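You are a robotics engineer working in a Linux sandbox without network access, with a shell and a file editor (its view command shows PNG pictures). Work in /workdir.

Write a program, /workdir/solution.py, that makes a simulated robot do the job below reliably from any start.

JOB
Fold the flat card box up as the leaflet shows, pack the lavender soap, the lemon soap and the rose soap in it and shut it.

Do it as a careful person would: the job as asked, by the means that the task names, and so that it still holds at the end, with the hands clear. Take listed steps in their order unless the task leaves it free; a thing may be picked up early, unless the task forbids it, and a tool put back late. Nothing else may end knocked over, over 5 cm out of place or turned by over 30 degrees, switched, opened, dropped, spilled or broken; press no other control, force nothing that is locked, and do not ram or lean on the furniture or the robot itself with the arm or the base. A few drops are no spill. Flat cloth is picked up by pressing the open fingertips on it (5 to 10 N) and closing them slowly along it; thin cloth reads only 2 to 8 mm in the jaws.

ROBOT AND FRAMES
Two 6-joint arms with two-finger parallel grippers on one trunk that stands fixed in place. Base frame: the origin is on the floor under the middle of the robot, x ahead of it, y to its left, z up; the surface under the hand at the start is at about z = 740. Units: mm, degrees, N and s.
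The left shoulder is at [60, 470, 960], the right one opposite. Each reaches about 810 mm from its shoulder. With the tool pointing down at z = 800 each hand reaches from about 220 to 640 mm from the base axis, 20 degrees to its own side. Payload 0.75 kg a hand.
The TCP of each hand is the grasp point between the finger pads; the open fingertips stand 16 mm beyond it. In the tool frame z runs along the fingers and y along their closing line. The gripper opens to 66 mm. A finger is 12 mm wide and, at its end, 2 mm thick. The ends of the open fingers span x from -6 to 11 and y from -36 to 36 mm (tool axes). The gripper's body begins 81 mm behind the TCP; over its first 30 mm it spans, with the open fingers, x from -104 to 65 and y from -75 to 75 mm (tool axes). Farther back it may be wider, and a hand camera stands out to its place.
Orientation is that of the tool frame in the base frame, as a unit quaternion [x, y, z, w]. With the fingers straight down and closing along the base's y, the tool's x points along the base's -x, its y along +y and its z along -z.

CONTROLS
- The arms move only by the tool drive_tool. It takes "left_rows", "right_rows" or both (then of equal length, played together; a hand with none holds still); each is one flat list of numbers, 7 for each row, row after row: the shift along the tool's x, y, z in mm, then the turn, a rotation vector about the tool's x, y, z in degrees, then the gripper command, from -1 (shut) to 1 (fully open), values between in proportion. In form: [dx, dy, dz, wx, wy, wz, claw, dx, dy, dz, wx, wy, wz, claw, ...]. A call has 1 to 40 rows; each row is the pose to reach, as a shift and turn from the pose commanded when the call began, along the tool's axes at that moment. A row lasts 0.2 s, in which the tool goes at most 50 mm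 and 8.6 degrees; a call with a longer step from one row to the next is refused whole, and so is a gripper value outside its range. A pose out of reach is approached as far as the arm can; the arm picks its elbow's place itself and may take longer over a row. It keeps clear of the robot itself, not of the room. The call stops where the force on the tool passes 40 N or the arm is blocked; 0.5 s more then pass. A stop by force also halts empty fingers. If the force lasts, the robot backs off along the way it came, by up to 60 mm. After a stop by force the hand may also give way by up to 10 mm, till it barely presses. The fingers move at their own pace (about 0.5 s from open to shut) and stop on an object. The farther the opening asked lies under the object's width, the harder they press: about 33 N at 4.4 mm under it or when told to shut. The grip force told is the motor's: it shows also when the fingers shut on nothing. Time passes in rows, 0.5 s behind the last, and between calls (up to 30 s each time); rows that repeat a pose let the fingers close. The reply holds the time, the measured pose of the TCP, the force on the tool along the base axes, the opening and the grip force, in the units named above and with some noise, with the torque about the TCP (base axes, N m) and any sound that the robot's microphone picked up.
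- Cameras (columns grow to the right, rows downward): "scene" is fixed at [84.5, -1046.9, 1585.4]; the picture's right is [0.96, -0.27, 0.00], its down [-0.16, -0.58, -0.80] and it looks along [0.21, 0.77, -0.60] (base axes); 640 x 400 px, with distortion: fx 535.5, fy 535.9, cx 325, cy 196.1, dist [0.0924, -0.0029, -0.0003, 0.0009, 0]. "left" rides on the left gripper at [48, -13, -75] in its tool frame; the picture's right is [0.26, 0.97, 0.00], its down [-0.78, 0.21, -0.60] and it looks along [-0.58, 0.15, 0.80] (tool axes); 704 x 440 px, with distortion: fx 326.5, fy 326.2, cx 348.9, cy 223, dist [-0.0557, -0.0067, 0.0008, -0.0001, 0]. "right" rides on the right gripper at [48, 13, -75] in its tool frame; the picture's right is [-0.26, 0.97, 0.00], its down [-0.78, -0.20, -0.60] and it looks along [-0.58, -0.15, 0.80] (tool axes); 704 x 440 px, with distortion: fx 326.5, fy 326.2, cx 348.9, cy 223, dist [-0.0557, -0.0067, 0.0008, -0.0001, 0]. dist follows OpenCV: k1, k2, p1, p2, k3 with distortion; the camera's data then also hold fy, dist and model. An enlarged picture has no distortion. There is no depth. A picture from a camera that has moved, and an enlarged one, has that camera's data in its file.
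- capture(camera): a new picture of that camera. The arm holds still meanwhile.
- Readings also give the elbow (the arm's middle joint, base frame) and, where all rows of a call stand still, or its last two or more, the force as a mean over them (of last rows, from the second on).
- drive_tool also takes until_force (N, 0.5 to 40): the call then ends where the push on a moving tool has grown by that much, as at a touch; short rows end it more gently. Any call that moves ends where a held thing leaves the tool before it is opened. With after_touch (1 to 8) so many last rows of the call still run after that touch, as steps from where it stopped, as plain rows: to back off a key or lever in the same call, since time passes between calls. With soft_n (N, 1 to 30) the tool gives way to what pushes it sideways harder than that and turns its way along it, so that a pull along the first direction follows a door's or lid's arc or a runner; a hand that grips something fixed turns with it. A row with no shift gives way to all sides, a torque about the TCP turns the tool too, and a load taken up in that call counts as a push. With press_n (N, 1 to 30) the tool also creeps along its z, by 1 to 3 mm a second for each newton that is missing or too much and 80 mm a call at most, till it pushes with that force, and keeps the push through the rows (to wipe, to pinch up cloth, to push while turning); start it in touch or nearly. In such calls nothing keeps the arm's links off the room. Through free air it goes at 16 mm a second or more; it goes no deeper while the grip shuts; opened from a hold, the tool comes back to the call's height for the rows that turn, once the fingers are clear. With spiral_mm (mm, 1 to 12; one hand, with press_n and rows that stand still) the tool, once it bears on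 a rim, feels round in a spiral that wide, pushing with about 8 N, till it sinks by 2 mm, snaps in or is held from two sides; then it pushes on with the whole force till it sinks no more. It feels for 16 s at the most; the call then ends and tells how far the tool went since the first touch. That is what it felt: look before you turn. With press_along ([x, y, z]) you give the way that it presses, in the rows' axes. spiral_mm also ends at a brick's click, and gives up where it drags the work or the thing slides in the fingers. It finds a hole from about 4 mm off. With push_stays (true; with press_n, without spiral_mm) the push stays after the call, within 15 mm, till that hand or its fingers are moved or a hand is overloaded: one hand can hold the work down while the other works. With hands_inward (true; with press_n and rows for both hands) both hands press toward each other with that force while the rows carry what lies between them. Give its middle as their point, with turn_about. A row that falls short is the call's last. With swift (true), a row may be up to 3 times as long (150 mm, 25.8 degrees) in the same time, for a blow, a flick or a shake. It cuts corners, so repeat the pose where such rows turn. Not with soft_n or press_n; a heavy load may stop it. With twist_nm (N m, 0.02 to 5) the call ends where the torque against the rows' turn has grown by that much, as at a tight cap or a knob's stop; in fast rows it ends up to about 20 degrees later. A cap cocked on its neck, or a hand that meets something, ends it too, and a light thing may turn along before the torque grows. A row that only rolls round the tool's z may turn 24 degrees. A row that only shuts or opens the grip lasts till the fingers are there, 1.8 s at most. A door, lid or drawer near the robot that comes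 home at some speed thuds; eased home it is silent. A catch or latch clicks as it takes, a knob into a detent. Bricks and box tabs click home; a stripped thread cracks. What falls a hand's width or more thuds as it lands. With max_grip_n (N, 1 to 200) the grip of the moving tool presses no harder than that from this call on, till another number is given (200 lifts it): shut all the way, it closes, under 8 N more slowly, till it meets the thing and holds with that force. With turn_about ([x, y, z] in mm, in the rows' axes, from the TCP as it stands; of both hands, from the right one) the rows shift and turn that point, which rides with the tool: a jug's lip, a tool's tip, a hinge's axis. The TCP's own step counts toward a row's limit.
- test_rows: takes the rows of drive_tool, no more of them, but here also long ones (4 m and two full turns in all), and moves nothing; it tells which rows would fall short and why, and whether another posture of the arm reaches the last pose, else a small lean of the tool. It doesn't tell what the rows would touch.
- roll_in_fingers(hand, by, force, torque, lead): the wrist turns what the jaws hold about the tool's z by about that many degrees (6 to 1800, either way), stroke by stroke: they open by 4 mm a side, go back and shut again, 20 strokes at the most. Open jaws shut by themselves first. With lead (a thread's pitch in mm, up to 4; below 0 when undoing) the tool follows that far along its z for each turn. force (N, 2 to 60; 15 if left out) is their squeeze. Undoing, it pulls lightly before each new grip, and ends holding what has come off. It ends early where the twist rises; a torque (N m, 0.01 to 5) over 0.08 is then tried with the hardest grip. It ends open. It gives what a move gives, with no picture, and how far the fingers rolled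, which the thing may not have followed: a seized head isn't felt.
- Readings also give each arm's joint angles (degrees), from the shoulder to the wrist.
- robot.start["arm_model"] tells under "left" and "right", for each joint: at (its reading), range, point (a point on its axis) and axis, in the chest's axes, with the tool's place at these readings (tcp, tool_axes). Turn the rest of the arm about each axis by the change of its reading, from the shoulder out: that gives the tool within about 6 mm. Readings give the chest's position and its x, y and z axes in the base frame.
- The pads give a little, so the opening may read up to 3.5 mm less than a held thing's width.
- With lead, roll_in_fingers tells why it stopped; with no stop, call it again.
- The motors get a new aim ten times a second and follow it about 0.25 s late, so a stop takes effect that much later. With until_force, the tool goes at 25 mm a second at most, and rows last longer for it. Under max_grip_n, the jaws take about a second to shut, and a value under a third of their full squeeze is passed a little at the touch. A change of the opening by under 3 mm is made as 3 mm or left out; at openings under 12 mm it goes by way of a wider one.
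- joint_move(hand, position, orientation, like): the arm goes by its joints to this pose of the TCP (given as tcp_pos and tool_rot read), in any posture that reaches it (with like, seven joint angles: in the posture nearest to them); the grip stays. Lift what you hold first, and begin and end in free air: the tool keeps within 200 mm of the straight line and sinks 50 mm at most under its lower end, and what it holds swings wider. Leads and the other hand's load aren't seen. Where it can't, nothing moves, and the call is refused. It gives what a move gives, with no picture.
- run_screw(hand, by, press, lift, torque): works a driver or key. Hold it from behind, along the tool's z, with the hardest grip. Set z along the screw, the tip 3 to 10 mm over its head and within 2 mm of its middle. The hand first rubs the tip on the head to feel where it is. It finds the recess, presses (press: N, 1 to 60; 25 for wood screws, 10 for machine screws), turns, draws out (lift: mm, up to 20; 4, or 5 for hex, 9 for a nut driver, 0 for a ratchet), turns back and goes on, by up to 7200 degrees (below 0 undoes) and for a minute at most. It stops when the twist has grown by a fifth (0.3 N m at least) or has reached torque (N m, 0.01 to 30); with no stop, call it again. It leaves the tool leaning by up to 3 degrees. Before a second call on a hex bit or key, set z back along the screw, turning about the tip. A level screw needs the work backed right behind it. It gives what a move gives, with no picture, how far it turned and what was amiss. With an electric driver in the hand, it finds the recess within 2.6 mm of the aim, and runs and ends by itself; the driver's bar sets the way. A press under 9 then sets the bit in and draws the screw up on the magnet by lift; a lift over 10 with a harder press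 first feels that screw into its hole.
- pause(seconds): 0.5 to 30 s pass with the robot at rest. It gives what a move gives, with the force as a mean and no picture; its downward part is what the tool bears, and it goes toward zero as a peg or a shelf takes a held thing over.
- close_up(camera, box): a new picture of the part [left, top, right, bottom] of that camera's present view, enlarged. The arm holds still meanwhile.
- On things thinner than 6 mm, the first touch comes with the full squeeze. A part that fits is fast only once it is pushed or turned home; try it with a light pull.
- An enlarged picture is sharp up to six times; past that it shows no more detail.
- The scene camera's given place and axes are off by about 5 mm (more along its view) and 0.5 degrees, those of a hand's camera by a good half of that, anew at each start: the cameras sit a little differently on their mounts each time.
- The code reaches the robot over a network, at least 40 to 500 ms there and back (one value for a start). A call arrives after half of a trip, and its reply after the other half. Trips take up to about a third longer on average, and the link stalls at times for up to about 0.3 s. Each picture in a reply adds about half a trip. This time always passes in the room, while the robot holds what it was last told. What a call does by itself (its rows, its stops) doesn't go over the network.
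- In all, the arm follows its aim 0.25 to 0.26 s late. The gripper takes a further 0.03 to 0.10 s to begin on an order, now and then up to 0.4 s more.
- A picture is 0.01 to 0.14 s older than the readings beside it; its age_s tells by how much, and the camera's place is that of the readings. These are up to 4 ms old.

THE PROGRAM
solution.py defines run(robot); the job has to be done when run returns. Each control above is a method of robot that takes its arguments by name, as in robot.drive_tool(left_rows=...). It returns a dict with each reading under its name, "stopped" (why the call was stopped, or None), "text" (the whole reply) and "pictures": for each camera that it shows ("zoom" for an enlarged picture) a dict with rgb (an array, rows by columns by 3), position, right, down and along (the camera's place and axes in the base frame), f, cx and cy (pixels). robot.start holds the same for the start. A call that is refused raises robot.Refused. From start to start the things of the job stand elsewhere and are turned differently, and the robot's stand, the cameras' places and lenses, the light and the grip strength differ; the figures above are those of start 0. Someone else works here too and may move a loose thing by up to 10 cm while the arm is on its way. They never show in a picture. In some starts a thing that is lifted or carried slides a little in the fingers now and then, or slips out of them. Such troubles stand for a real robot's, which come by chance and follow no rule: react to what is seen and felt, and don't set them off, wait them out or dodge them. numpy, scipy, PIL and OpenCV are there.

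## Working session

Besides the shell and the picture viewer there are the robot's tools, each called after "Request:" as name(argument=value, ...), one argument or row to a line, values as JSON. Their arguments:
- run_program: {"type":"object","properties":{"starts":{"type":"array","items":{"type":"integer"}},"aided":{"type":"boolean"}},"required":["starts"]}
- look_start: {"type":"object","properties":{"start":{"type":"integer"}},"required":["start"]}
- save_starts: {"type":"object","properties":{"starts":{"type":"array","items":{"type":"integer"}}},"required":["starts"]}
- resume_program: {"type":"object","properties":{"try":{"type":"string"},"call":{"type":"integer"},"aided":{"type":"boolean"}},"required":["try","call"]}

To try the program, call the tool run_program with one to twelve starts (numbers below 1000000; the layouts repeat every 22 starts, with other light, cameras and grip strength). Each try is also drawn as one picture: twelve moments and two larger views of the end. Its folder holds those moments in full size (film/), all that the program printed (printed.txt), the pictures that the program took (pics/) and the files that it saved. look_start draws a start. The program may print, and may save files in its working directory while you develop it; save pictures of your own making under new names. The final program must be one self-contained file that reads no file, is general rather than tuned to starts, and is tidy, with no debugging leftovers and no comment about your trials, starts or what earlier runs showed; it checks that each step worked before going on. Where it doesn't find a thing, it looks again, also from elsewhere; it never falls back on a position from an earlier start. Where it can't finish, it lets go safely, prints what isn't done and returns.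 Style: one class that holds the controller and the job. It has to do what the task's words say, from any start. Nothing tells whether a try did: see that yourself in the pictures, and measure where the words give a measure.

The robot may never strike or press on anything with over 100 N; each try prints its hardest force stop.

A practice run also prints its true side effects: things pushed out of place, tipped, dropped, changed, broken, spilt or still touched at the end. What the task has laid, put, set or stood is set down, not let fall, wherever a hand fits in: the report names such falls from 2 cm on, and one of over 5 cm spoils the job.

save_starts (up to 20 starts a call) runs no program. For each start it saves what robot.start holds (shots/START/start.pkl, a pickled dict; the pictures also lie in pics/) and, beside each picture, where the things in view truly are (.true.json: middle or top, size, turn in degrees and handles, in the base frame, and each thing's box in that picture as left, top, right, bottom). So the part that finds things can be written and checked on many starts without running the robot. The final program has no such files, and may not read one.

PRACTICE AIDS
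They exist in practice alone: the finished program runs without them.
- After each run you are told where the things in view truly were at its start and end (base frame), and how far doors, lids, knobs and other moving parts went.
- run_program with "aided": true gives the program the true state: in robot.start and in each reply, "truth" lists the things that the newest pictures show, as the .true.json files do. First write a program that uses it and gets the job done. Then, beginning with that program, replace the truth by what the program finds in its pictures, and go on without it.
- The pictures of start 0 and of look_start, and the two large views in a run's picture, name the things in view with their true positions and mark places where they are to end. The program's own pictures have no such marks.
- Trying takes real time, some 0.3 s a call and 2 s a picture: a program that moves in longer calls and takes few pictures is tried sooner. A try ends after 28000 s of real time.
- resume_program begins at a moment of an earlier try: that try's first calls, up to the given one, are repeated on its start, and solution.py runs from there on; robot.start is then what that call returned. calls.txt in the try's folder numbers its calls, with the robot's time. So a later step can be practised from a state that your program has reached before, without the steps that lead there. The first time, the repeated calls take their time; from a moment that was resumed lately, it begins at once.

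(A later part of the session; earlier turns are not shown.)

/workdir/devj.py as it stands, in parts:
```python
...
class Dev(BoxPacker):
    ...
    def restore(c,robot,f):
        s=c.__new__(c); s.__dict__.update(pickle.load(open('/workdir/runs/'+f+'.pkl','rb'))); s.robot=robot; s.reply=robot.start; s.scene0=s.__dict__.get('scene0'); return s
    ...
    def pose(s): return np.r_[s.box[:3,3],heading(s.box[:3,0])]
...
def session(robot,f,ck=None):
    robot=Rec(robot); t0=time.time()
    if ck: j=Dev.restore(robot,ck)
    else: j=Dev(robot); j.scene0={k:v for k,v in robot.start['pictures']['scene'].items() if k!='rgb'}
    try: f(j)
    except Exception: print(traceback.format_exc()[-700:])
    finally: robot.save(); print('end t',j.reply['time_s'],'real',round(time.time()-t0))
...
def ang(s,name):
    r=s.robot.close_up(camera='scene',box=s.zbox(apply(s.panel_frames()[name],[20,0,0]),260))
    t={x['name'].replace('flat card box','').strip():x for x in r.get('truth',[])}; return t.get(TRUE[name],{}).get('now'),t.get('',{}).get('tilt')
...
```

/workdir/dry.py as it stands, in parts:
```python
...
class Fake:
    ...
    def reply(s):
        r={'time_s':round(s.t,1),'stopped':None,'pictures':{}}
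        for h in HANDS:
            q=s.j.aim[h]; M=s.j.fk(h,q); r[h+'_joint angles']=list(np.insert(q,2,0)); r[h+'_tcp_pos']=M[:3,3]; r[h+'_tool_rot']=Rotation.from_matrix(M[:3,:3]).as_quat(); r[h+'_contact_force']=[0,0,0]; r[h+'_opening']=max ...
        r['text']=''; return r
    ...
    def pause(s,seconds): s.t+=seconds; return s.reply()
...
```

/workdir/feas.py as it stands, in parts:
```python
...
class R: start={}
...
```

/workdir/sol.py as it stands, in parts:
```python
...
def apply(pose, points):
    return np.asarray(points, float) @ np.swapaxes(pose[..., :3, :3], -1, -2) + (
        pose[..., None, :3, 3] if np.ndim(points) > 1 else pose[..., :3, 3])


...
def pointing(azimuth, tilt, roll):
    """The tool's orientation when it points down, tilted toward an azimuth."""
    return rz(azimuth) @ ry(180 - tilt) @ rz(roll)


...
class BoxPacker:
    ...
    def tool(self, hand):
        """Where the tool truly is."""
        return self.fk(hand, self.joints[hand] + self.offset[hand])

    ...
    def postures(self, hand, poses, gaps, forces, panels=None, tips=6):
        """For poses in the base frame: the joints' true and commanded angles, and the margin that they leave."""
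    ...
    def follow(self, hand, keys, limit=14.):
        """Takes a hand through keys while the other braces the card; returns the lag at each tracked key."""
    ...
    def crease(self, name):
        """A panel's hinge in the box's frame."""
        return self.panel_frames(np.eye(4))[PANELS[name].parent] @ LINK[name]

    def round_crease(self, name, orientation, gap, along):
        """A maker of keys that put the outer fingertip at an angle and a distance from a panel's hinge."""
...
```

```bash
cd /workdir; cat src/3_vis.py src/4_plan.py
```

```text
    # ------------------------------------------------------------------ seeing

    @staticmethod
    def camera_pose(picture):
        pose = shift(*picture['position'])
        pose[:3, :3] = np.transpose([picture['right'], picture['down'], picture['along']])
        return pose

    @staticmethod
    def lens(picture):
        return np.array([[picture['f'], 0, picture['cx']], [0, picture.get('fy', picture['f']), picture['cy']],
                         [0, 0, 1]])

    def develop(self, picture, pose):
        """Straightens a picture and tells the green table from the tan card, whatever the colour cast."""
        lens = self.lens(picture)
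        rgb = cv2.undistort(np.ascontiguousarray(picture['rgb']), lens, np.array(picture.get('dist', np.zeros(5))))
        rgb = cv2.GaussianBlur(rgb.astype(np.float32), (0, 0), .7)
        red, green, blue = np.moveaxis(rgb, -1, 0)
        warmth, yellowness = (red - green) / (red + green + 1), (green - blue) / (green + blue + 1)
        plain = (yellowness > .045) & (yellowness < .3) & (green > .5 * np.percentile(green, 85))
        warmth -= np.percentile(warmth[plain], 8) if plain.any() else 0
        return View(rgb, lens, pose, warmth, plain & (warmth < .03), plain & (warmth > .04) & (warmth < .22))

    def capture(self, camera):
        picture = self.robot.capture(camera=camera)['pictures'][camera]
        if camera not in HANDS:
            return self.develop(picture, self.camera_pose(picture))
        self.joints[camera] = self.ik(camera, self.camera_pose(picture) @ inv(self.mount0[camera]))
        return self.develop(picture, self.tool(camera) @ self.mount[camera])

    @staticmethod
    def project(lens, pose, points):
        local = apply(inv(pose), points)
        return local[..., :2] / np.maximum(local[..., 2:], 10) * lens.diagonal()[:2] + lens[:2, 2]

    @staticmethod
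    def sample(image, pixels):
        return map_coordinates(image.astype(np.float32), [pixels[..., 1], pixels[..., 0]], order=1)

    def from_above(self, view, image):
        """An image of a view, laid on the map of the table."""
        return self.sample(image, self.project(view.lens, view.pose, MAP.reshape(-1, 3))).reshape(MAP.shape[:2])

    def footprint(self, box, eye=1e6 * UP):
        """The squares of the map that the card hides from an eye."""
        covered = np.zeros(MAP.shape[:2], np.uint8)
        for name, frame in self.panel_frames(box).items():
            rays = apply(frame, LOCAL[name]) - eye
            corners = eye + rays * (box[2, 3] - eye[2]) / np.minimum(rays[:, 2:], -30)
            cv2.fillPoly(covered, [np.round((corners - MAP[0, 0])[:, 1::-1] / CELL * 16).astype(np.int32)], 1, shift=4)
        return covered > 0

    def find_card(self, views, headings):
        """The pose in which the card's outline best parts card from table in these views, and how well."""
        seen = sum(self.from_above(v, v.card) - self.from_above(v, v.table) for v in views).clip(-1, 1)
        middle, half, found = np.array(MAP.shape[:2]) // 2, 85, []
        eye = views[0].pose[:3, 3] - self.box[:3, 3] + MAP[tuple(middle)]
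        for turn in headings:
            depth = distance_map(~self.footprint(shift(*MAP[tuple(middle)]) @ rz(turn), eye))
            depth = depth[middle[0] - half:middle[0] + half + 1, middle[1] - half:middle[1] + half + 1]
            pattern = np.where(abs(depth) < 35, np.sign(depth), .1 * (depth > 0))
            score = cv2.filter2D(seen, -1, pattern, borderType=cv2.BORDER_CONSTANT) / abs(pattern).sum()
            best = np.unravel_index(score.argmax(), score.shape)
            found.append((score[best], turn, *MAP[best][:2]))
        score, turn, x, y = max(found)
        return shift(x, y, self.box[2, 3]) @ rz(turn), score

    def rim(self, frames, points=RIM_POINT, chosen=slice(None)):
        """Points given in the frames of the rim's panels, in the base frame."""
        return apply(np.array(list(frames.values()))[RIM_PANEL[chosen]], points[:, None])[:, 0]

    def silhouette(self, view, frames):
        """The rim's samples on the card's silhouette: numbers, points, pixels and outward normals."""
        def pixels(points):
            return self.project(view.lens, view.pose, self.rim(frames, points))

        middle, face = pixels(RIM_POINT), np.array([0, 0, CARD / 2])
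        normals = unit((pixels(RIM_POINT + RIM_ALONG) - middle)[:, ::-1] * [1, -1])
        normals *= np.sign(((pixels(RIM_POINT + RIM_OUT) - middle) * normals).sum(1))[:, None]
        points = RIM_POINT + face * np.sign(((pixels(RIM_POINT + face) - middle) * normals).sum(1))[:, None]
        covered = np.zeros(view.warmth.shape, np.uint8)
        for name, frame in frames.items():
            corners = self.project(view.lens, view.pose, apply(frame, np.vstack([LOCAL[name] + face,
                                                                                 LOCAL[name] - face])))
            cv2.fillConvexPoly(covered, cv2.convexHull(np.round(corners).astype(np.int32)), 1)
        places = pixels(points)
        free = sum(self.sample(covered, places + step * normals) for step in (3, 6)) == 0
        chosen = np.flatnonzero(free & (places > 0).all(1) & (places < covered.shape[::-1]).all(1))
        return chosen, points[chosen], places[chosen], normals[chosen]

    def borders(self, view, frames, reach):
        """Pairs the silhouette's samples with borders of card and table within reach."""
        chosen, points, places, normals = self.silhouette(view, frames)
        steps = np.arange(-reach - 4, reach + 4.1, .5)
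        lines = places[:, None] + normals[:, None] * steps[:, None]
        warmth = self.sample(view.warmth, lines)
        drop = (warmth[:, 6:-10] - warmth[:, 10:-6]) * (
            self.sample(view.card, lines[:, :-16]) * self.sample(view.table, lines[:, 16:]) > .5)
        best, row = drop[:, 1:-1].argmax(1) + 1, np.arange(len(drop))
        before, peak, after = (drop[row, best + k] for k in (-1, 0, 1))
        offsets = steps[best + 8] + np.clip((before - after) / (4 * (before - 2 * peak + after) - 1e-9), -.25, .25)
        good = peak > .015
        return chosen[good], points[good], (places + normals * offsets[:, None])[good], normals[good]

    def fit_card(self, views, box, leeway, hinges=(), reaches=(24, 14, 8, 4, 3)):
        """Fits the box's pose and the angles of the given hinges to its silhouette in views.

        leeway says how far the pose may stray in each of its six ways.
        Returns the pose, the angles and the number of samples that agree."""
        guess = np.r_[np.zeros(6), [self.angles[name] for name in hinges]]
        spread, x, errors = np.r_[leeway, np.full(len(hinges), 15)], guess, np.zeros(0)

        def frames(x):
            return self.panel_frames(box @ to_pose(x[:6]), **dict(zip(hinges, x[6:])))

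        def residuals(x):
            placed = frames(x)
            return np.concatenate([((self.project(v.lens, v.pose, self.rim(placed, points, chosen)) - pixels)
                                    * normals).sum(1) for v, (chosen, points, pixels, normals) in zip(views, pairs)])

        for reach in reaches:
            pairs = [self.borders(view, frames(x), reach) for view in views]
            soft = max(reach / 6, .5)
            x = least_squares(lambda x: np.r_[np.arcsinh(residuals(x) / soft) * 2, (x - guess) / spread * 3], x,
                              loss='cauchy' if reach < 20 else 'linear', f_scale=3, x_scale=spread, max_nfev=12).x
            errors = residuals(x)
        return box @ to_pose(x[:6]), dict(zip(hinges, x[6:])), (abs(errors) < 1.2).sum()

    def viewpoints(self, hand, points, near=210, far=330, count=2000):
        """Free postures in which a hand's camera faces points, and the share of them that each sees."""
        middle, uniform, other = points.mean(0), self.random.uniform, OTHER[hand]
        poses = pointing(heading(middle - SHOULDER[hand]) + uniform(-75, 75, count), uniform(0, 55, count),
                         uniform(-170, 170, count))
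        cameras = poses @ self.mount[hand]
        gaze = unit(cameras[:, :3, 2] - uniform(0, .3, (count, 1)) * cameras[:, :3, 1])
        poses[:, :3, 3] = (middle + uniform(-30, 30, (count, 3)) - gaze * uniform(near, far, (count, 1))
                           - cameras[:, :3, 3])
        q = self.ik(hand, poses)
        q = q[(self.ease(q) > 8) & (gaze[:, 2] < -.65)]
        q = q[np.minimum(self.clearance(hand, q, self.gap[hand], self.panel_frames()),
                         self.apart(hand, q, self.gap[hand], self.wanted(other), self.gap[other])) > 35]
        cameras, (lens, size) = self.fk(hand, q) @ self.mount[hand], self.optics[hand]
        pixels = self.project(lens, cameras, points)
        seen = ((pixels > 10) & (pixels < np.subtract(size, 10))).all(-1)
        eyes = cameras[:, None, :3, 3]
        rays = points - eyes
        seen &= (eyes + rays * (PLATE_TOP - eyes[..., 2:]) / rays[..., 2:])[..., 0] > PLATE_FRONT
        seen &= points[:, 0] > PLATE_FRONT
        own, radii = self.spheres(hand, q, self.gap[hand])
        for centres, sizes in ((own[:, :2 * len(FINGER)], radii[:2 * len(FINGER)] + 3),
                               self.spheres(other, self.wanted(other), self.gap[other])):
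            along = np.maximum(unit(rays) @ np.swapaxes(centres - eyes, -1, -2), 0)
            seen &= (((centres - eyes) ** 2).sum(-1)[:, None] - along ** 2 > sizes ** 2).all(-1)
        return q, seen.mean(1)

    def outer_rim(self):
        """Some points of the card's silhouette as seen from straight above."""
        frames = self.panel_frames()
        points = self.rim(frames)
        return points[self.lookup(distance_map(~self.footprint(self.box)), points) < 6][::5]

    def survey(self, hand, count=7):
        """Pictures of the flat blank from postures that differ much: the joints' readings, views and fits."""
        q, share = self.viewpoints(hand, self.outer_rim())
        q = q[share > .7 * share.max(initial=0)]
        if len(q) < count:
            raise Trouble('the blank cannot be seen well enough')
        chosen = [q[q[:, 5].argmin()]]
        while len(chosen) < count:
            chosen.append(q[np.linalg.norm((q[:, None] - chosen) * [2, 1.5, 1, 1, 1, .6], axis=-1).min(1).argmax()])
        found = []
        for posture in sorted(chosen, key=lambda posture: posture[5]):
            self.travel(hand, Way(self.fk(hand, posture), OPEN))
            view = self.capture(hand)
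            box, _ = self.find_card([view], heading(self.box[:3, 0]) + np.arange(-12, 13, 3))
            box, _, agreeing = self.fit_card([view], box, [100, 100, 50, 20, 20, 30], reaches=(36, 24, 14, 8, 4, 3, 3))
            if agreeing > 80:
                found.append((hand, self.joints[hand], view, inv(view.pose) @ box))
        if len(found) < 4:
            raise Trouble('the blank is not where it seemed to be')
        self.park(hand)
        return found

    def calibrate(self, sightings, touches=()):
        """Finds the joints' offsets, the cameras' mounts and the blank's pose that explain what was seen and felt."""
        ahead, start = shift(0, 0, 150), self.box

        def unpack(x):
            self.box = start @ shift(*x[:3]) @ rz(x[3])
            for hand, (offset, mount) in zip(HANDS, x[4:].reshape(2, 2, 6)):
                self.offset[hand], self.mount[hand] = offset, self.mount0[hand] @ to_pose(mount)

        def residuals(x):
            unpack(x)
            errors = [to_vector(inv(self.fk(h, q + self.offset[h]) @ self.mount[h] @ ahead) @ self.box
                                @ inv(sighted) @ ahead) * [2, 2, 2, 8, 8, 8] for h, q, _, sighted in sightings]
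            heights = [apply(self.fk(h, q + self.offset[h]), TIP)[2] - self.box[2, 3] - CARD for h, q in touches]
            return np.r_[np.ravel(errors), np.multiply(heights, 5), x[4:] / np.tile([1, 1, 1, 2, 2, 2, 3, 3, 4, .4, .4, .4], 2),
                         (self.box[2, 3] - TABLE) / 3]

        fit = least_squares(residuals, np.zeros(28), loss='soft_l1', f_scale=2)
        unpack(fit.x)
        return np.median(abs(fit.fun[:6 * len(sightings)]))

    def map_table(self, views):
        """Maps the free top of the table, and the tall white leaflet on it."""
        free, white = self.footprint(self.box), np.zeros(MAP.shape[:2], bool)
        for view in views:
            low, high = view.rgb.min(-1), view.rgb.max(-1)
            free |= self.from_above(view, view.table) > .9
            white |= self.from_above(view, ~view.table & ~view.card & (low > .75 * high)
                                     & (low > .6 * np.percentile(high, 85))) > .5
        free = distance_map(distance_map(free) < 12) < -12
        self.room = distance_map(~free)
        white = distance_map(distance_map(white & ~free) < 30) < -30
        broad = distance_map(distance_map(white) < -65) < 100
        self.tall = distance_map(broad & ~free & (MAP[..., 0] > PLATE_FRONT + 100))

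    def get_bearings(self):
        """Finds the blank, learns the true places of hands and cameras from it, and maps the table."""
        views = [self.develop(p, self.camera_pose(p)) for p in [self.robot.start['pictures']['scene']]]
        for hand in HANDS:
            self.settle(hand, self.ik(hand, self.park_pose(hand)))
        views.append(self.capture('scene'))
        self.box, score = self.find_card(views, range(0, 360, 4))
        if score < .3:
            self.box, score = self.find_card(views + [self.capture(hand) for hand in HANDS], range(0, 360, 4))
        self.tall = distance_map((distance_map(self.footprint(self.box)) > 90) & (MAP[..., 0] > PLATE_FRONT + 100))
        sightings = self.survey('right') + self.survey('left')
        error = self.calibrate(sightings)
        if error > 2:
            raise Trouble('the cameras do not agree on where the blank lies')
        views += [view._replace(pose=self.box @ inv(sighted)) for _, _, view, sighted in sightings]
        self.map_table(views)
        self.calibrate(sightings, [(hand, self.touch_floor(hand)) for hand in HANDS])
        return views, sightings, error

    # ------------------------------------------------------------------ choosing how to do a step

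    def postures(self, hand, poses, gaps, forces, panels=None, tips=6):
        """For poses in the base frame: the joints' true and commanded angles, and the margin that they leave."""
        q = self.ik(hand, poses)
        margin = self.ease(q)
        commanded, good = q.copy(), margin > 0
        gaps, forces = np.broadcast_to(gaps, margin.shape), np.broadcast_to(forces, margin.shape + (3,))
        commanded[good] += self.yielding(hand, q[good], forces[good])
        margin[good] = np.min([margin[good], self.ease(commanded[good]) + 15, self.off_robot(hand, commanded[good]),
                               self.clearance(hand, q[good], gaps[good], panels, tips)], axis=0)
        return q, commanded, margin

    def presses(self, spots, count, tilt=35):
        """Random poses, in the box's frame, in which shut fingers press on one of the spots."""
        spots = np.array([(x, y, CARD) for x, y in spots])
        uniform = self.random.uniform
        azimuth = uniform(-180, 180, count)
        orientations = pointing(azimuth, uniform(0, tilt, count), azimuth + uniform(-180, 180, count))
        return tip_at(spots[self.random.integers(len(spots), size=count)], orientations)

    @staticmethod
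    def bracing(force, press=22.):
        """The force with which one hand holds the card against the other's."""
        return np.multiply(force, [-.6, -.6, 0]) - press * UP

    def best_plan(self, box, options, moving=(), hands=HANDS, count=300):
        """Of the optional lists of keys, hands and holds, those that leave the widest margin."""
        best, turn = Plan(-np.inf, None, None, None), box[:3, :3].T
        still = {name: frame for name, frame in self.panel_frames(box).items() if name not in moving}
        for hand in hands:
            other, tried = OTHER[hand], []
            for keys, spots in options:
                poses, gaps, forces = (np.array(column) for column in list(zip(*keys))[:3])
                q, commanded, margin = self.postures(hand, box @ poses, gaps, forces @ turn, still)
                tried.append((margin.min(), keys, spots, q, commanded, gaps, forces))
            for margin, keys, spots, q, commanded, gaps, forces in sorted(tried, key=lambda option: -option[0])[:5]:
                if margin < max(best.margin, 0):
                    break
                holds = self.presses(spots, count)
                kept = other in self.holding and min(np.linalg.norm(
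                    apply(inv(box) @ self.holding[other], TIP)[:2] - spots, axis=1)) < 12
                if kept:
                    holds[0] = inv(box) @ self.holding[other]
                hold_q, _, free = self.postures(other, box @ holds, 0, self.bracing(0), self.panel_frames(box), 10)
                room = np.minimum(free, margin)
                for k in range(len(keys) - 1, -1, -1 - len(keys) // 7):
                    live = room > max(best.margin - 5, 0)
                    pressed = hold_q[live] + self.yielding(other, hold_q[live], self.bracing(forces[k]) @ turn)
                    panels = {name: frame for name, frame in self.panel_frames(box, **keys[k].angles).items()
                              if name in moving}
                    room[~live] = -np.inf
                    room[live] = np.min([room[live], self.apart(other, hold_q[live], 0, q[k], gaps[k]) - 8,
                                         self.apart(other, pressed, OPEN, commanded[k], OPEN, links_only=True),
                                         self.clearance(other, hold_q[live], 0, panels, 10),
                                         self.off_robot(other, pressed)], axis=0)
                room[0] += 5 * (kept and room[0] > 5)
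                if room.max() > best.margin:
                    best = Plan(room.max(), hand, keys, holds[room.argmax()])
        return best

    # ------------------------------------------------------------------ working on the card

    def press(self, poses, force=22., gap=0.):
        """Sets hands down in poses given in the box's frame, and presses."""
        poses = {hand: self.box @ pose for hand, pose in poses.items()}
        for hand, pose in poses.items():
            self.travel(hand, Way(shift(0, 0, 25) @ pose, gap))
        self.move({h: [Way(shift(0, 0, 3) @ pose, gap)] for h, pose in poses.items()})
        self.move({h: [Way(pose, gap, -2 * UP), Way(pose, gap, -force * UP)] for h, pose in poses.items()}, speed=15)
        self.holding.update(poses)

    def let_go(self, *hands):
        """Lifts hands that press on the card."""
        hands = [hand for hand in hands or HANDS if self.holding.pop(hand, None) is not None]
        if hands:
            self.move({h: [Way(self.tool(h), self.gap[h]), Way(shift(0, 0, 25) @ self.tool(h), self.gap[h])]
                       for h in hands})

    def touch_floor(self, hand):
        """The joints' readings with the fingertips resting on the box's floor."""
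        poses = self.box @ self.presses([(30, 0), (30, 50), (-30, 50)], 400)
        margin = self.postures(hand, poses, 0, np.zeros(3), tips=10)[2] - 200 * poses[:, 2, 2]
        self.press({hand: inv(self.box) @ poses[margin.argmax()]}, force=6)
        joints = self.joints[hand]
        self.let_go()
        self.park(hand)
        return joints

    def follow(self, hand, keys, limit=14.):
        """Takes a hand through keys while the other braces the card; returns the lag at each tracked key."""
        other, turn, extra, lags, pending = OTHER[hand], self.box[:3, :3], 0., [], []
        for key, following in zip(keys, keys[1:] + [None]):
            track = np.zeros(3) if key.track is None else turn @ key.track
            pending.append(Way(self.box @ key.pose, key.gap, turn @ key.force + extra * track))
            if key.track is None and following and following.speed == key.speed:
                continue
            paths = {hand: pending}
            if other in self.holding:
                paths[other] = [Way(self.holding[other], self.gap[other], self.bracing(way.force)) for way in pending]
            self.move(paths, speed=key.speed)
            if key.track is not None:
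                q, tip = self.wanted(hand), apply(pending[-1].pose, TIP)
                give = (apply(self.fk(hand, q + self.yielding(hand, q, track)), TIP) - tip) @ track
                lags.append((tip - apply(self.tool(hand), TIP)) @ track)
                extra = np.clip(extra + .8 * lags[-1] / give, -limit / 4, limit)
            self.note(hand, key, extra)
            pending = []
        return lags

    def note(self, hand, key, extra):
        pass

    def perform(self, plan, look=True):
        other = OTHER[plan.hand]
        self.let_go(plan.hand)
        if other not in self.holding or abs(self.holding[other] - self.box @ plan.hold).max() > .01:
            self.let_go(other)
            if self.apart(other, self.ik(other, self.box @ plan.hold), 0, self.wanted(plan.hand), OPEN) < 60:
                self.park(plan.hand)
            self.press({other: plan.hold})
        if look:
            self.look(plan.hand)
        self.travel(plan.hand, Way(self.box @ plan.keys[0].pose, plan.keys[0].gap))
        return self.follow(plan.hand, plan.keys)

    def crease(self, name):
        """A panel's hinge in the box's frame."""
        return self.panel_frames(np.eye(4))[PANELS[name].parent] @ LINK[name]

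    def round_crease(self, name, orientation, gap, along):
        """A maker of keys that put the outer fingertip at an angle and a distance from a panel's hinge."""
        hinge = self.crease(name)
        finger = np.sign(orientation[:3, 1] @ hinge[:3, 0])

        def key(angle, radius, push=0., fold=0., speed=60., tracked=False, lean=0., panel=None):
            frame = hinge @ ry(-angle)
            turned = hinge @ ry(lean) @ inv(hinge) @ orientation
            return Key(tip_at(apply(frame, [radius, along, -CARD / 2]), turned, gap, finger), gap,
                       frame[:3, :3] @ [-push, 0, fold], speed, {name: angle if panel is None else panel},
                       frame[:3, 2] if tracked else None)
        return key

    @staticmethod
    def prise(key, edge, push):
        """Keys that lift a flat panel's edge a little by friction, then get under it and raise it."""
        def set_against(speed):
            return [key(0, edge + 5, 0, -3, speed), key(0, edge, push / 4, -4, speed),
                    key(0, edge, push, -6, speed), key(0, edge, push, -1, speed)]

        def rise(height):
            return np.degrees(height / edge)

        return [key(rise(30), edge + 20, panel=0), key(rise(5), edge + 7, panel=0), *set_against(15),
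                key(rise(12), edge, push, push / 5, 15), key(rise(12), edge + 5, 0, 0, 15), *set_against(20),
                *(key(angle, edge, push * share, push / 5, 20, True) for angle, share in ((14, 1), (32, .8), (55, .4)))]

    def side_keys(self, name, along, lean, flip, sway=0, push=13., top=150.):
        """Raises a side wall and bends it well past upright."""
        key = self.round_crease(name, self.crease(name) @ rx(sway) @ pointing(180, lean, flip), 30., along)
        keys = self.prise(key, LENGTH[name], push)
        keys += [key(angle, radius, 0, 3, 50, True) for angle, radius in
                 ((78, 42), (100, 39), (120, 39), (138, 39), (top, 39), (top, 39))]
        return keys + [key(120, 39), key(90, 39, panel=90), key(65, 45, panel=90), key(65, 85, panel=90)]

    def drag_holds(self, goal):
        """The margin and the poses of both hands, far apart on the card, for sliding it to a goal."""
        spots = [(x, y) for x in (-50, 0, 50) for y in (-60, 0, 55)]
        if self.angles['inner wall'] < 5:
            spots += [(x, 150) for x in (-50, 0, 50)]
        if self.angles['back wall'] < 5:
            spots += [(x, y) for x in (-50, 0, 50) for y in (-170, -230)]
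        boxes, found = [blend(self.box, goal, t) for t in (0, .5, 1)], {}
        for hand in HANDS:
            holds = self.presses(spots, 900, tilt=25)
            q, _, margin = zip(*(self.postures(hand, box @ holds, 0, -10 * UP, self.panel_frames(box), 10)
                                 for box in boxes))
            margin = np.minimum(np.min(margin, axis=0), 10) - 30 * (1 + holds[:, 2, 2])
            good = np.flatnonzero(margin > 0)[:60]
            found[hand] = holds[good], np.array(q)[:, good], margin[good]
        (left, left_q, left_margin), (right, right_q, right_margin) = found['left'], found['right']
        span = np.linalg.norm(apply(left, TIP)[:, None] - apply(right, TIP), axis=-1)
        scores = np.minimum(left_margin[:, None], right_margin) + np.minimum(span, 260) / 25
        for best in np.argsort(-scores, axis=None)[:200]:
            a, b = np.unravel_index(best, scores.shape)
            if span[a, b] > 90 and self.apart('left', left_q[:, a], OPEN, right_q[:, b], OPEN).min() > 15:
                return {'left': left[a], 'right': right[b]}
        return None

    def drag(self, goal, holds, force=10.):
        """Slides the card to a new pose with both hands."""
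        self.let_go()
        self.press(holds, force)
        grips = np.array([apply(inv(self.box) @ self.tool(hand), TIP) for hand in holds])
        pulls = {hand: np.zeros(3) for hand in holds}
        for attempt in range(3):
            paths = {}
            for (hand, hold), lag in zip(holds.items(), apply(goal, grips) - apply(self.box, grips)):
                pulls[hand] += (.35 * force * lag / max(np.linalg.norm(lag), 20) if attempt == 0 else .2 * lag)
                paths[hand] = [Way(blend(self.box, goal, t) @ hold, 0, pulls[hand] - force * UP)
                               for t in ((0, .25, .5, .75, 1) if attempt == 0 else (1,))]
            self.move(paths, speed=60)
            tips = np.array([apply(self.tool(hand), TIP) for hand in holds])
            turn = rz(heading(tips[1] - tips[0]) - heading(grips[1] - grips[0]))
            self.box = shift(*(tips.mean(0) - apply(turn, grips.mean(0)))[:2], self.box[2, 3]) @ turn
            if np.linalg.norm(apply(goal, grips) - apply(self.box, grips), axis=1).max() < 5:
                break
        self.let_go()

    def look(self, hand, hinges=(), points=None):
        """Looks at the card with a free hand, and corrects its pose and the angles of the given hinges."""
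        q, share = self.viewpoints(hand, self.outer_rim() if points is None else points)
        if not len(q):
            raise Trouble('there is no place to look from')
        effort = np.linalg.norm((q - self.wanted(hand)) * [2, 2, 1.5, 1, 1, 1], axis=1)
        self.travel(hand, Way(self.fk(hand, q[(share - effort / 700).argmax()]), self.gap[hand]))
        view = self.capture(hand)
        box, angles, agreeing = max((self.fit_card([view], guess, [15, 15, .3, .1, .1, 4], hinges) for guess in (
            self.box, self.find_card([view], heading(self.box[:3, 0]) + np.arange(-30, 31, 3))[0])),
            key=lambda fit: fit[2])
        self.box = shift(*box[:2, 3], self.box[2, 3]) @ rz(heading(box[:3, 0]))
        self.angles.update(angles)
        return view, agreeing
```

```bash
cd /workdir; cat devj.py feas.py dry.py solution.py r.sh build.sh; ls runs | tail -20
```

```text
from sol import *
import sol, pickle, time, traceback
from dev import Rec
np.set_printoptions(precision=1,suppress=True,linewidth=200)
def short(k): return ''.join(w[0] for w in k.split())
TRUE={'side+':'left side','side-':'right side','front ear+':'left front ear','front ear-':'right front ear','back ear+':'left back ear','back ear-':'right back ear','front wall':'front wall','wall top':'wall top','inner wall':'inner wall','back wall':'back wall','lid':'lid','wing+':'left lid wing','wing-':'right lid wing','flap':'lid flap'}
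class Dev(BoxPacker):
    calls=0
    def n(s): return s.calls+len(s.robot.log)-1
    def check(s,name):
        d={k:v for k,v in s.__dict__.items() if k not in('robot','reply')}; d['calls']=s.n(); pickle.dump(d,open(f'{name}.pkl','wb')); print('checkpoint',name,'call',s.n(),'t',s.reply['time_s'])
    @classmethod
    def restore(c,robot,f):
        s=c.__new__(c); s.__dict__.update(pickle.load(open('/workdir/runs/'+f+'.pkl','rb'))); s.robot=robot; s.reply=robot.start; s.scene0=s.__dict__.get('scene0'); return s
    def show(s,r,tag=''):
        t={x['name'].replace('flat card box','').strip():x for x in r.get('truth',[])}; b=t.get('',{})
        s.true={k:v['now'] for k,v in t.items() if 'now' in v}
        if t: print('  truth',tag,b.get('centre'),b.get('yaw'),b.get('tilt'),{short(k):round(v) for k,v in s.true.items() if abs(v)>.9})
        return t
    def zoom(s,p=(0,0,30),w=450,tag=''):
        cam=s.scene0; C=s.camera_pose(cam); P=apply(s.box,p); u=s.project(s.lens(cam),C,P); r=w/2/apply(inv(C),P)[2]*cam['f']; u=np.clip(u,[r,r*.62],[640-r,400-r*.62])
        return s.show(s.robot.close_up(camera='scene',box=[int(u[0]-r),int(u[1]-r*.62),int(u[0]+r),int(u[1]+r*.62)]),tag)
    def adopt(s):
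        for k,v in TRUE.items():
            if v in s.true: s.angles[k]=s.true[v]
    def pose(s): return np.r_[s.box[:3,3],heading(s.box[:3,0])]
    def tip(s,h,tip=TIP): return apply(inv(s.box)@s.tool(h),tip)
    def read(s,r):
        BoxPacker.read(s,r)
        odd=[k for k in r if not k.startswith(('left_','right_','chest','time','text','pictures','stopped','truth','arm_model')) and 'allow a turn' not in k and 'stops so far' not in k]
        if r['stopped'] or odd: print('  !',r['time_s'],r['stopped'],{k:r[k] for k in odd})
    def savemap(s):
        im=np.zeros(MAP.shape[:2]+(3,),np.uint8); im[s.room>0]=(90,160,90); im[s.tall<0]=255; im[s.footprint(s.box)]=(130,180,220); cv2.imwrite('map.png',cv2.resize(im[::-1,::-1],None,fx=2,fy=2,interpolation=0))
def session(robot,f,ck=None):
    robot=Rec(robot); t0=time.time()
    if ck: j=Dev.restore(robot,ck)
    else: j=Dev(robot); j.scene0={k:v for k,v in robot.start['pictures']['scene'].items() if k!='rgb'}
    try: f(j)
    except Exception: print(traceback.format_exc()[-700:])
    finally: robot.save(); print('end t',j.reply['time_s'],'real',round(time.time()-t0))
def note(s,hand,key,extra):
    d=apply(inv(s.box)@s.tool(hand),TIP)-apply(key.pose,TIP)
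    print('   ',{k[:7]:round(v) for k,v in key.angles.items()},'err',d,'extra %.1f'%extra,'F',np.array(s.reply[hand+'_contact_force'])@s.box[:3,:3],'hold',apply(inv(s.box)@s.tool(OTHER[hand]),TIP))
    if getattr(s,'watch',None) and key.angles and int(list(key.angles.values())[0]) in s.watch[2]: s.zoom(*s.watch[:2])
Dev.note=note
def upright(j,h,x,y):
    p=apply(j.box,[x,y,CARD]); return inv(j.box)@tip_at(p,pointing(heading(p-SHOULDER[h]),0,0))
def descr(j,p):
    print('plan',round(p.margin,1),p.hand,'hold',apply(p.hold,TIP),'tilt %.0f'%np.degrees(np.arccos(-p.hold[2,2])),'q',j.ik(p.hand,j.box@p.keys[len(p.keys)//2].pose),j.ik(OTHER[p.hand],j.box@p.hold))
def why(j,box,keys,moving):
    poses,gaps,forces=(np.array(c) for c in list(zip(*keys))[:3]); still={n:f for n,f in j.panel_frames(box).items() if n not in moving}
    for h in HANDS:
        q=j.ik(h,box@poses); c=q+j.yielding(h,q,forces@box[:3,:3].T); I=lambda a:np.nan_to_num(a,nan=-99).round().astype(int)
        print(h,'ease',I(j.ease(q)),'\n  robot',I(np.minimum(j.off_robot(h,q),j.off_robot(h,c))),'\n  env',I(j.clearance(h,q,gaps,None,6)),'\n  panels',I(j.clearance(h,q,gaps,still,6)),q[4])
def near_zoom(s,hand,P,w=90):
    lens,size=s.optics[hand]; u=s.project(lens,s.tool(hand)@s.mount[hand],P); u=np.clip(u,[w,w*.62],[size[0]-w,size[1]-w*.62])
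    return s.show(s.robot.close_up(camera=hand,box=[int(u[0]-w),int(u[1]-w*.62),int(u[0]+w),int(u[1]+w*.62)]))
Dev.near_zoom=near_zoom
def ang(s,name):
    r=s.robot.close_up(camera='scene',box=s.zbox(apply(s.panel_frames()[name],[20,0,0]),260))
    t={x['name'].replace('flat card box','').strip():x for x in r.get('truth',[])}; return t.get(TRUE[name],{}).get('now'),t.get('',{}).get('tilt')
def zbox(s,P,w):
    cam=s.scene0; C=s.camera_pose(cam); u=s.project(s.lens(cam),C,P); r=w/2/apply(inv(C),P)[2]*cam['f']; u=np.clip(u,[r,r*.62],[640-r,400-r*.62]); return [int(u[0]-r),int(u[1]-r*.62),int(u[0]+r),int(u[1]+r*.62)]
Dev.ang=ang; Dev.zbox=zbox
from devj import *
class R: start={}
def load(s):
    j=Dev.restore(R(),f'027_start{s}/cal'); j.holding={}
    hull=np.zeros(j.room.shape,np.uint8); cv2.fillConvexPoly(hull,cv2.convexHull(np.argwhere(j.room>0)[:,::-1].astype(np.int32)),1)
    j.ok=distance_map(~((j.room>0)|((hull>0)&(MAP[...,0]<PLATE_FRONT+15))))
    return j
def fits(j,box):
    fr=j.panel_frames(box); P=j.rim(fr); return j.lookup(j.ok,P).min()
def fmap(j,f,yaws,xs=range(460,279,-30),ys=range(60,-261,-40)):
    print('     '+' | '.join(f'yaw {yaw:4d} '.ljust(3*len(ys)) for yaw in yaws)); print('y:',list(ys))
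    for x in xs:
        row=[]
        for yaw in yaws:
            t=''
            for y in ys:
                box=shift(x,y,j.box[2,3])@rz(yaw)
                if fits(j,box)<5: t+='  #'; continue
                m=f(box); t+='  .' if m<0 else '%3d'%min(m,99)
            row.append(t)
        print(f'{x:4d} '+' | '.join(row))
def side_opts(j,n,sways=(0,)):
    out=[]
    for along,sway,flip in product((-78,-40,0,40,78),sways,(90,-90)):
        y=apply(j.crease(n),[0,along,0])[1]; out.append((j.side_keys(n,along,18,flip,sway),[(x,y) for x in (-60,-40,-20,0,20,40,60)]))
    return out
def fam(n): return [n,n.replace('side','front ear'),n.replace('side','back ear')]
if __name__=='__main__':
  for s,yaws in ((4,(-30,-15,0,15)),(6,(-60,-45,-30,-15))):
    j=load(s)
    for n in ('side-','side+'):
        t=time.time(); o=side_opts(j,n); print(s,n); fmap(j,lambda b:j.best_plan(b,o,fam(n)).margin,yaws); print(time.time()-t)
"""Runs solution.py against a kinematic stand-in, to catch errors before a real try."""
import sys,runpy,os; sys.path.insert(0,'/workdir')
import devj; from devj import *
class Fake:
    Refused=Exception
    def __init__(s): s.start={'time_s':0}; s.t=0; s.j=None
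    def reply(s):
        r={'time_s':round(s.t,1),'stopped':None,'pictures':{}}
        for h in HANDS:
            q=s.j.aim[h]; M=s.j.fk(h,q); r[h+'_joint angles']=list(np.insert(q,2,0)); r[h+'_tcp_pos']=M[:3,3]; r[h+'_tool_rot']=Rotation.from_matrix(M[:3,:3]).as_quat(); r[h+'_contact_force']=[0,0,0]; r[h+'_opening']=max(s.j.gap[h],2.5); r[h+'_grip_force']=0
        r['text']=''; return r
    def drive_tool(s,**k): s.t+=.6+.2*max(len(k.get(h+'_rows',[])) for h in HANDS)/7; return s.reply()
    def pause(s,seconds): s.t+=seconds; return s.reply()
    def close_up(s,**k): return {}
    def capture(s,**k): return {}
f=Fake(); old=Dev.restore.__func__
def restore(c,robot,ck):
    f.j=old(c,robot,ck); f.j.dry=True; return f.j
Dev.restore=classmethod(restore); Dev.look=lambda s,*a,**k:(None,0); Dev.check=lambda s,n:None; Dev.note=lambda *a:None; Dev.near_zoom=lambda *a,**k:None
os.chdir('/tmp'); runpy.run_path('/workdir/solution.py')['run'](f)
import sys; sys.path.insert(0,'/workdir')
from feas import *
def job(j):
    n='side+'; p=j.best_plan(j.box,[o for o in side_opts(j,n) if abs(o[1][0][1]+40)<1],fam(n),count=1000); descr(j,p); h=p.hand
    j.perform(p._replace(keys=p.keys[:2]),look=False); j.check('near'); e=LENGTH[n]; Dev.note=lambda *a:None
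    key=j.round_crease(n,j.crease(n)@pointing(180,18,90),30.,-40)
    def where():
        d=apply(inv(j.box@j.crease(n))@j.tool(h),TIP+[0,15*np.sign((j.crease(n)[:3,0]@p.keys[0].pose[:3,1])),0]); return np.array([d[0],d[1],d[2]+1.5]),np.array(j.reply[h+'_contact_force'])@j.box[:3,:3]
    for push,top,wait in ((13,9,0),(13,12,0),(13,12,6),(13,14,0),(13,16,0),(13,20,0),(13,25,0)):
        j.follow(h,[key(0,e+5,0,-3,20),key(0,e,push/4,-4,20),key(0,e,push,-6,20)]); a=where()
        j.follow(h,[key(0,e,push,-1,15),key(top,e,push,2.5,15)]); b=where(); t=j.ang(n)
        if wait: j.robot.pause(seconds=wait)
        j.follow(h,[key(top,e+6,0,0,30),key(2,e+6,0,0,30)] if b[0][0]>35 else [key(40,e+6,0,0,60),key(2,e+8,0,0,60)]); print(top,*a,'|',*b,t,'rest',j.ang(n))
def run(robot): session(robot,job,'027_start1/cal')
#!/bin/bash
# r.sh cols width pattern slice : sheet of the newest run's pictures
d=${D:-$(ls -d /workdir/runs/* | tail -1)}; cd /workdir; python3 -c "
from tools import *
fs=sorted(glob.glob('$d/pics/*${3:-zoom}*.png'))[${4:-:}]
sheet(fs,'s',${1:-4},${2:-440})"
#!/bin/bash
cd /workdir; cat src/*.py > sol.py; python3 -c "import sol"
019_start4
020_start4
021_start4
022_start4
023_start4
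024_start4
025_start1
025_start4
025_start6
026_start4
027_start1
027_start4
027_start6
028_start4
029_start4
030_start4
031_start1
032_start4
033_start1
034_start1
```

View /workdir/start0/pics/000_scene.png

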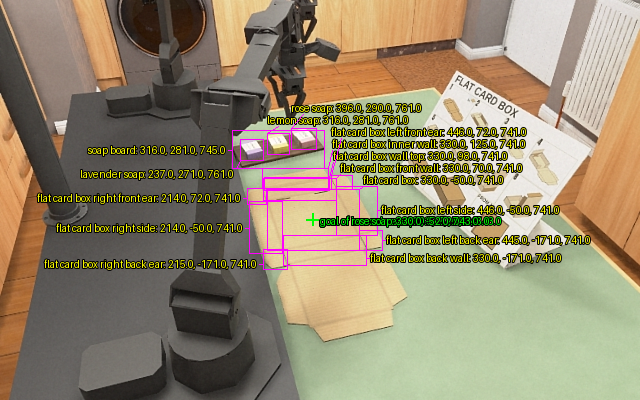

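```bash
cd /workdir; cat > /tmp/t.py <<'E'
import sys; sys.path.insert(0,'/workdir')
from feas import *
j=Dev.restore(R(),'034_start1/near'); n='side+'; print(j.pose(),j.holding.keys())
for lean in (-5,0,8,18,30,42,55,62):
  for flip in (90,-90):
    key=j.round_crease(n,j.crease(n)@pointing(180,lean,flip),50.,-40); ks=[key(0,53,0,-3),key(0,48,20,-6),key(25,48,20,10)]
    poses,gaps,forces=(np.array(c) for c in list(zip(*ks))[:3]); q,c,m=j.postures('right',j.box@poses,gaps,forces@j.box[:3,:3].T); print(lean,flip,m,q[1])
E
python3 /tmp/t.py
```

```text
[ 336.5 -127.2  742.5  -45. ] dict_keys(['left'])
-5 90 [10.  10.  30.5] [ 38.   31.8 107.7  -7.7  40.1  -1.1]
-5 -90 [-12.5 -13.9 -13.9] [ 37.9  31.2 109.   -7.8  39.4 179. ]
0 90 [15.  15.  35.4] [ 35.4  31.7 107.1   0.   41.2  -9.6]
0 -90 [4.8 3.4 2.3] [ 35.3  31.1 108.3   0.   40.6 170.3]
8 90 [14.  14.  34.4] [ 31.3  32.3 105.5  11.1  44.7 -21.8]
8 -90 [14.  14.  25.8] [ 31.1  31.7 106.7  11.2  44.1 157.9]
18 90 [12.1 12.1 32.5] [ 26.3  34.2 102.7  22.1  51.1 -33.9]
18 -90 [12.1 12.1 32.5] [ 26.1  33.6 104.   22.2  50.6 145.6]
30 90 [ 9.2  9.2 29.6] [ 20.9  38.1  98.4  31.5  60.8 -43.9]
30 -90 [ 9.2  9.2 29.6] [ 20.7  37.5  99.6  31.6  60.4 135.5]
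42 90 [ 5.6  5.6 26. ] [ 16.4  43.4  93.   38.3  71.5 -50.4]
42 -90 [ 5.6  5.6 26. ] [ 16.1  42.9  94.3  38.3  71.  129. ]
55 90 [-22.8 -14.6  -5.2] [ 12.5  50.4  86.3  44.1  83.3 -54.4]
55 -90 [-23.1 -15.5  -4.6] [ 12.2  49.9  87.6  43.9  83.  124.9]
62 90 [-44.6 -39.7 -30.7] [ 10.9  54.6  82.4  47.   89.7 -55.6]
62 -90 [-44.7 -39.8 -30.8] [ 10.5  54.1  83.7  46.7  89.3 123.7]
```

```bash
cd /workdir; cat > solution.py <<'E'
import sys; sys.path.insert(0,'/workdir')
from feas import *
def job(j):
    n='side+'; h='right'; e=LENGTH[n]; Dev.note=lambda *a:None
    def where():
        T=inv(j.box@j.crease(n))@j.tool(h); d=apply(T,TIP+[0,15*np.sign(T[0,1]),0]); return np.array([d[0],d[1],d[2]+1.5]),np.array(j.reply[h+'_contact_force'])@j.box[:3,:3]
    for lean,push in ((0,14),(8,14),(30,14),(42,14),(42,24),(30,24),(8,24)):
        key=j.round_crease(n,j.crease(n)@pointing(180,lean,90),30.,-40)
        j.follow(h,[key(10,e+8,0,0,60),key(0,e+5,0,-3,20)]); z=where()
        j.follow(h,[key(0,e,push/4,-3,20),key(0,e,push,-4,20)]); a=where(); out=[j.ang(n)[0]]
        for top in (8,15,23):
            j.follow(h,[key(top/2,e,push,top*.1,15),key(top,e,push,top*.25,15)]); b=where(); out+=[j.ang(n)[0],b[0][[0,2]],b[1][[0,2]]]
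            if not getattr(j,'dry',0) and out[-3]<2: break
        j.follow(h,[key(top,e+6,0,0,30),key(2,e+8,0,0,30)] if b[0][0]>35 else [key(40,e+6,0,0,60),key(8,e+8,0,0,60)]); print(lean,push,z[0][[0,2]],a[0][[0,2]],a[1][[0,2]],'|',*out,'rest',j.ang(n))
def run(robot): session(robot,job,'034_start1/near')
E
python3 dry.py | tail -3
```

```text
30 24 [52.7  0. ] [47.7  0. ] [0. 0.] | None None [47.4  6.7] [0. 0.] None [46.5 12.4] [0. 0.] None [44.5 18.8] [0. 0.] rest (None, None)
8 24 [52.7 -0. ] [47.7  0. ] [0. 0.] | None None [47.4  6.7] [0. 0.] None [46.5 12.4] [0. 0.] None [44.5 18.8] [0. 0.] rest (None, None)
end t 84.8 real 0
```

Request:
resume_program(
  try="034_start1",
  call=48,
  aided=true,
)

```text
start 1: the program ran to its end; ended at 268 s after 80 calls; force stops 0; side effects: soap box is still touched; soap box left side is still touched; picture: runs/035_start1/film.png
truly, at the start (base frame, mm): flat card box middle [339.0, -127.0, 741.0], turned 135.0 degrees; lavender soap middle [496.0, 158.0, 761.0], turned -131.0 degrees; flat card box inside top [338.0, -129.0, 743.0], turned 135.0 degrees; lemon soap middle [553.0, 102.0, 761.0], turned -136.0 degrees; rose soap middle [610.0, 46.0, 761.0], turned -130.0 degrees; flat card box left side middle [421.0, -209.0, 741.0], turned to 0.0 degrees (shut 90.0, open 0.0); flat card box left back ear middle [336.0, -294.0, 741.0], turned to 0.0 degrees (shut 90.0, open 0.0); flat card box left front ear middle [507.0, -123.0, 741.0], turned to -0.0 degrees (shut 90.0, open 0.0); flat card box back wall middle [254.0, -213.0, 741.0], turned to -0.0 degrees (shut 90.0, open 0.0); flat card box right front ear middle [344.0, 41.0, 741.0], turned to -0.0 degrees (shut 90.0, open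 0.0); flat card box front wall middle [425.0, -42.0, 741.0], turned to -0.0 degrees (shut 90.0, open 0.0); card box leaflet middle [556.0, -477.0, 873.0], turned -126.0 degrees; flat card box left lid wing middle [245.0, -372.0, 741.0], turned to 0.0 degrees (shut 90.0, open 0.0); flat card box wall top middle [444.0, -23.0, 741.0], turned to -0.0 degrees (shut 90.0, open 0.0); flat card box inner wall middle [463.0, -4.0, 741.0], turned to 0.0 degrees (shut 90.0, open 0.0); flat card box right side middle [257.0, -46.0, 741.0], turned to 0.0 degrees (shut 90.0, open 0.0)
truly, at the end (base frame, mm): flat card box middle [340.0, -133.0, 741.0], turned 132.0 degrees; lavender soap middle [496.0, 158.0, 761.0], turned -131.0 degrees; flat card box inside top [339.0, -134.0, 743.0], turned 132.0 degrees; lemon soap middle [553.0, 102.0, 761.0], turned -136.0 degrees; rose soap middle [610.0, 46.0, 761.0], turned -130.0 degrees; flat card box left side middle [416.0, -218.0, 751.0], turned to 23.3 degrees (shut 90.0, open 0.0); flat card box right side middle [263.0, -47.0, 742.0], turned to 1.4 degrees (shut 90.0, open 0.0); flat card box left back ear middle [327.0, -298.0, 751.0], turned to 0.4 degrees (shut 90.0, open 0.0); flat card box back wall middle [250.0, -214.0, 741.0], turned to 0.2 degrees (shut 90.0, open 0.0); flat card box left front ear middle [507.0, -136.0, 751.0], turned to -0.0 degrees (shut 90.0, open 0.0); flat card box front wall middle [430.0, -52.0, 742.0], turned to 0.5 degrees (shut 90.0, open 0.0); flat card box right front ear middle [354.0, 35.0, 742.0], turned to 0.0 degrees (shut 90.0, open 0.0); flat card box wall top middle [450.0, -34.0, 742.0], turned to -0.0 degrees (shut 90.0, open 0.0); flat card box lid middle [164.0, -291.0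, 742.0], turned to -0.2 degrees (shut 90.0, open 0.0); flat card box left lid wing middle [233.0, -372.0, 742.0], turned to -0.0 degrees (shut 90.0, open 0.0); flat card box inner wall middle [470.0, -16.0, 742.0], turned to -0.0 degrees (shut 90.0, open 0.0)
truly, parts that move: flat card box left side turns from 90 (shut) to 0 (open) degrees: 0 at the start, 0 to 80.3 on the way, 23.3 at the end; flat card box left back ear turns from 90 (shut) to 0 (open) degrees: 0 at the start, 0 to 0.5 on the way, 0.4 at the end; flat card box left front ear turns from 90 (shut) to 0 (open) degrees: -0 at the start, -0 to -0 on the way, -0 at the end; flat card box back wall turns from 90 (shut) to 0 (open) degrees: -0 at the start, -0 to 0.8 on the way, 0.2 at the end; flat card box right front ear turns from 90 (shut) to 0 (open) degrees: -0 at the start, -0 to -0 on the way, 0 at the end; flat card box front wall turns from 90 (shut) to 0 (open) degrees: -0 at the start, -0 to 0.5 on the way, 0.5 at the end; flat card box left lid wing turns from 90 (shut) to 0 (open) degrees: 0 at the start, 0 to 0 on the way, -0 at the end; flat card box wall top turns from 90 (shut) to 0 (open) degrees: -0 at the start, -0 to -0 on the way, -0 at the end
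0 14 [54.8  3. ] [26.1  2.8] [4.9 3.7] | -0.0 0.0 [13.  6.] [ 0.6 -4.5] rest (0.0, 0)
8 14 [53.5  0.5] [45.5  0.5] [16.  -4.3] | 0.0 8.8 [45.1  7.8] [15.7 -6.3] 14.8 [44.2 12.7] [15.8 -7.5] 22.6 [42.2 18.7] [15.6 -6. ] rest (6.1, 0)
30 14 [55.6  1.4] [42.5  2. ] [13.4 -2.5] | 8.6 18.3 [39.2  7.9] [14.6 -6.7] 26.8 [34.9 13. ] [14.3 -7.2] 40.3 [28.5 19. ] [11.8 -5.9] rest (18.5, 0)
42 14 [57.1  2.2] [21.   2.1] [ 6.4 -2. ] | 26.6 32.1 [16.4  5.4] [ 4.2 -7.4] 38.1 [13.9  9.7] [  7.5 -11. ] 38.4 [13.4 14.3] [  7.4 -12. ] rest (18.5, 0)
42 24 [56.5  1.9] [5.8 3.6] [5.8 0.3] | 40.2 40.4 [5.3 4.3] [12.7 -9.3] 39.7 [5.3 7.8] [ 12.8 -11.4] 39.0 [ 5.8 12. ] [ 12.8 -11.8] rest (18.7, 0)
30 24 [55.2  1.5] [4.6 2.4] [ 9.3 -1.3] | 51.9 52.0 [4. 4.] [ 9.5 -9.5] 51.6 [4.3 6.8] [ 10.3 -11.2] 50.2 [ 4.2 11.8] [ 13.4 -12.4] rest (27.3, 0)
8 24 [55.7  0.6] [46.4  4. ] [26.3  0.8] | 9.6 22.2 [43.8 14.2] [23.1  3.1] 30.2 [41.2 19.9] [23.3  5.7] 80.3 [ 5.3 18.5] [11.  -0.5] rest (23.4, 0)
end t 267.3 real 419
```

```bash
cd /workdir
cat > solution.py <<'E'
import sys; sys.path.insert(0,'/workdir')
from feas import *
def job(j):
    n='side+'; h='right'; e=LENGTH[n]; Dev.note=lambda *a:None; G=50.
    def where():
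        T=inv(j.box@j.crease(n))@j.tool(h); d=apply(T,TIP+[0,G/2*np.sign(T[0,1]),0]); return np.array([d[0],d[1],d[2]+1.5]),np.array(j.reply[h+'_contact_force'])@j.box[:3,:3]
    for lean,sway,push in ((6,22,12),(6,12,12),(6,-12,12),(6,0,12),(6,0,9),(30,22,12),(30,0,12)):
        key=j.round_crease(n,j.crease(n)@rx(sway)@pointing(180,lean,90),G,-40)
        j.follow(h,[key(10,e+8,0,0,60),key(0,e+5,0,-4,20)]); z=where()
        j.follow(h,[key(0,e,push/4,-4,20),key(0,e,push,-5,20)]); a=where(); out=[j.ang(n)[0]]
        top=11; j.follow(h,[key(top/2,e,push,top*.1,15),key(top,e,push,top*.25,15)]); b=where(); out+=[j.ang(n)[0],b[0][[0,2]],b[1][[0,2]]]
        j.robot.pause(seconds=6); out+=[j.ang(n)[0]]
        j.follow(h,[key(top,e+6,0,0,30),key(2,e+8,0,0,30)] if b[0][0]>35 else [key(40,e+6,0,0,60),key(8,e+8,0,0,60)]); print(lean,sway,push,z[0][[0,2]],a[0][[0,2]],a[1][[0,2]],'|',*out,'rest',j.ang(n))
def run(robot): session(robot,job,'034_start1/near')
E
python3 dry.py | tail -3
```

```text
30 22 12 [52.7  0. ] [47.7 -0. ] [0. 0.] | None None [47.1  9.1] [0. 0.] None rest (None, None)
30 0 12 [52.7  0. ] [47.7 -0. ] [0. 0.] | None None [47.1  9.1] [0. 0.] None rest (None, None)
end t 95.6 real 0
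```

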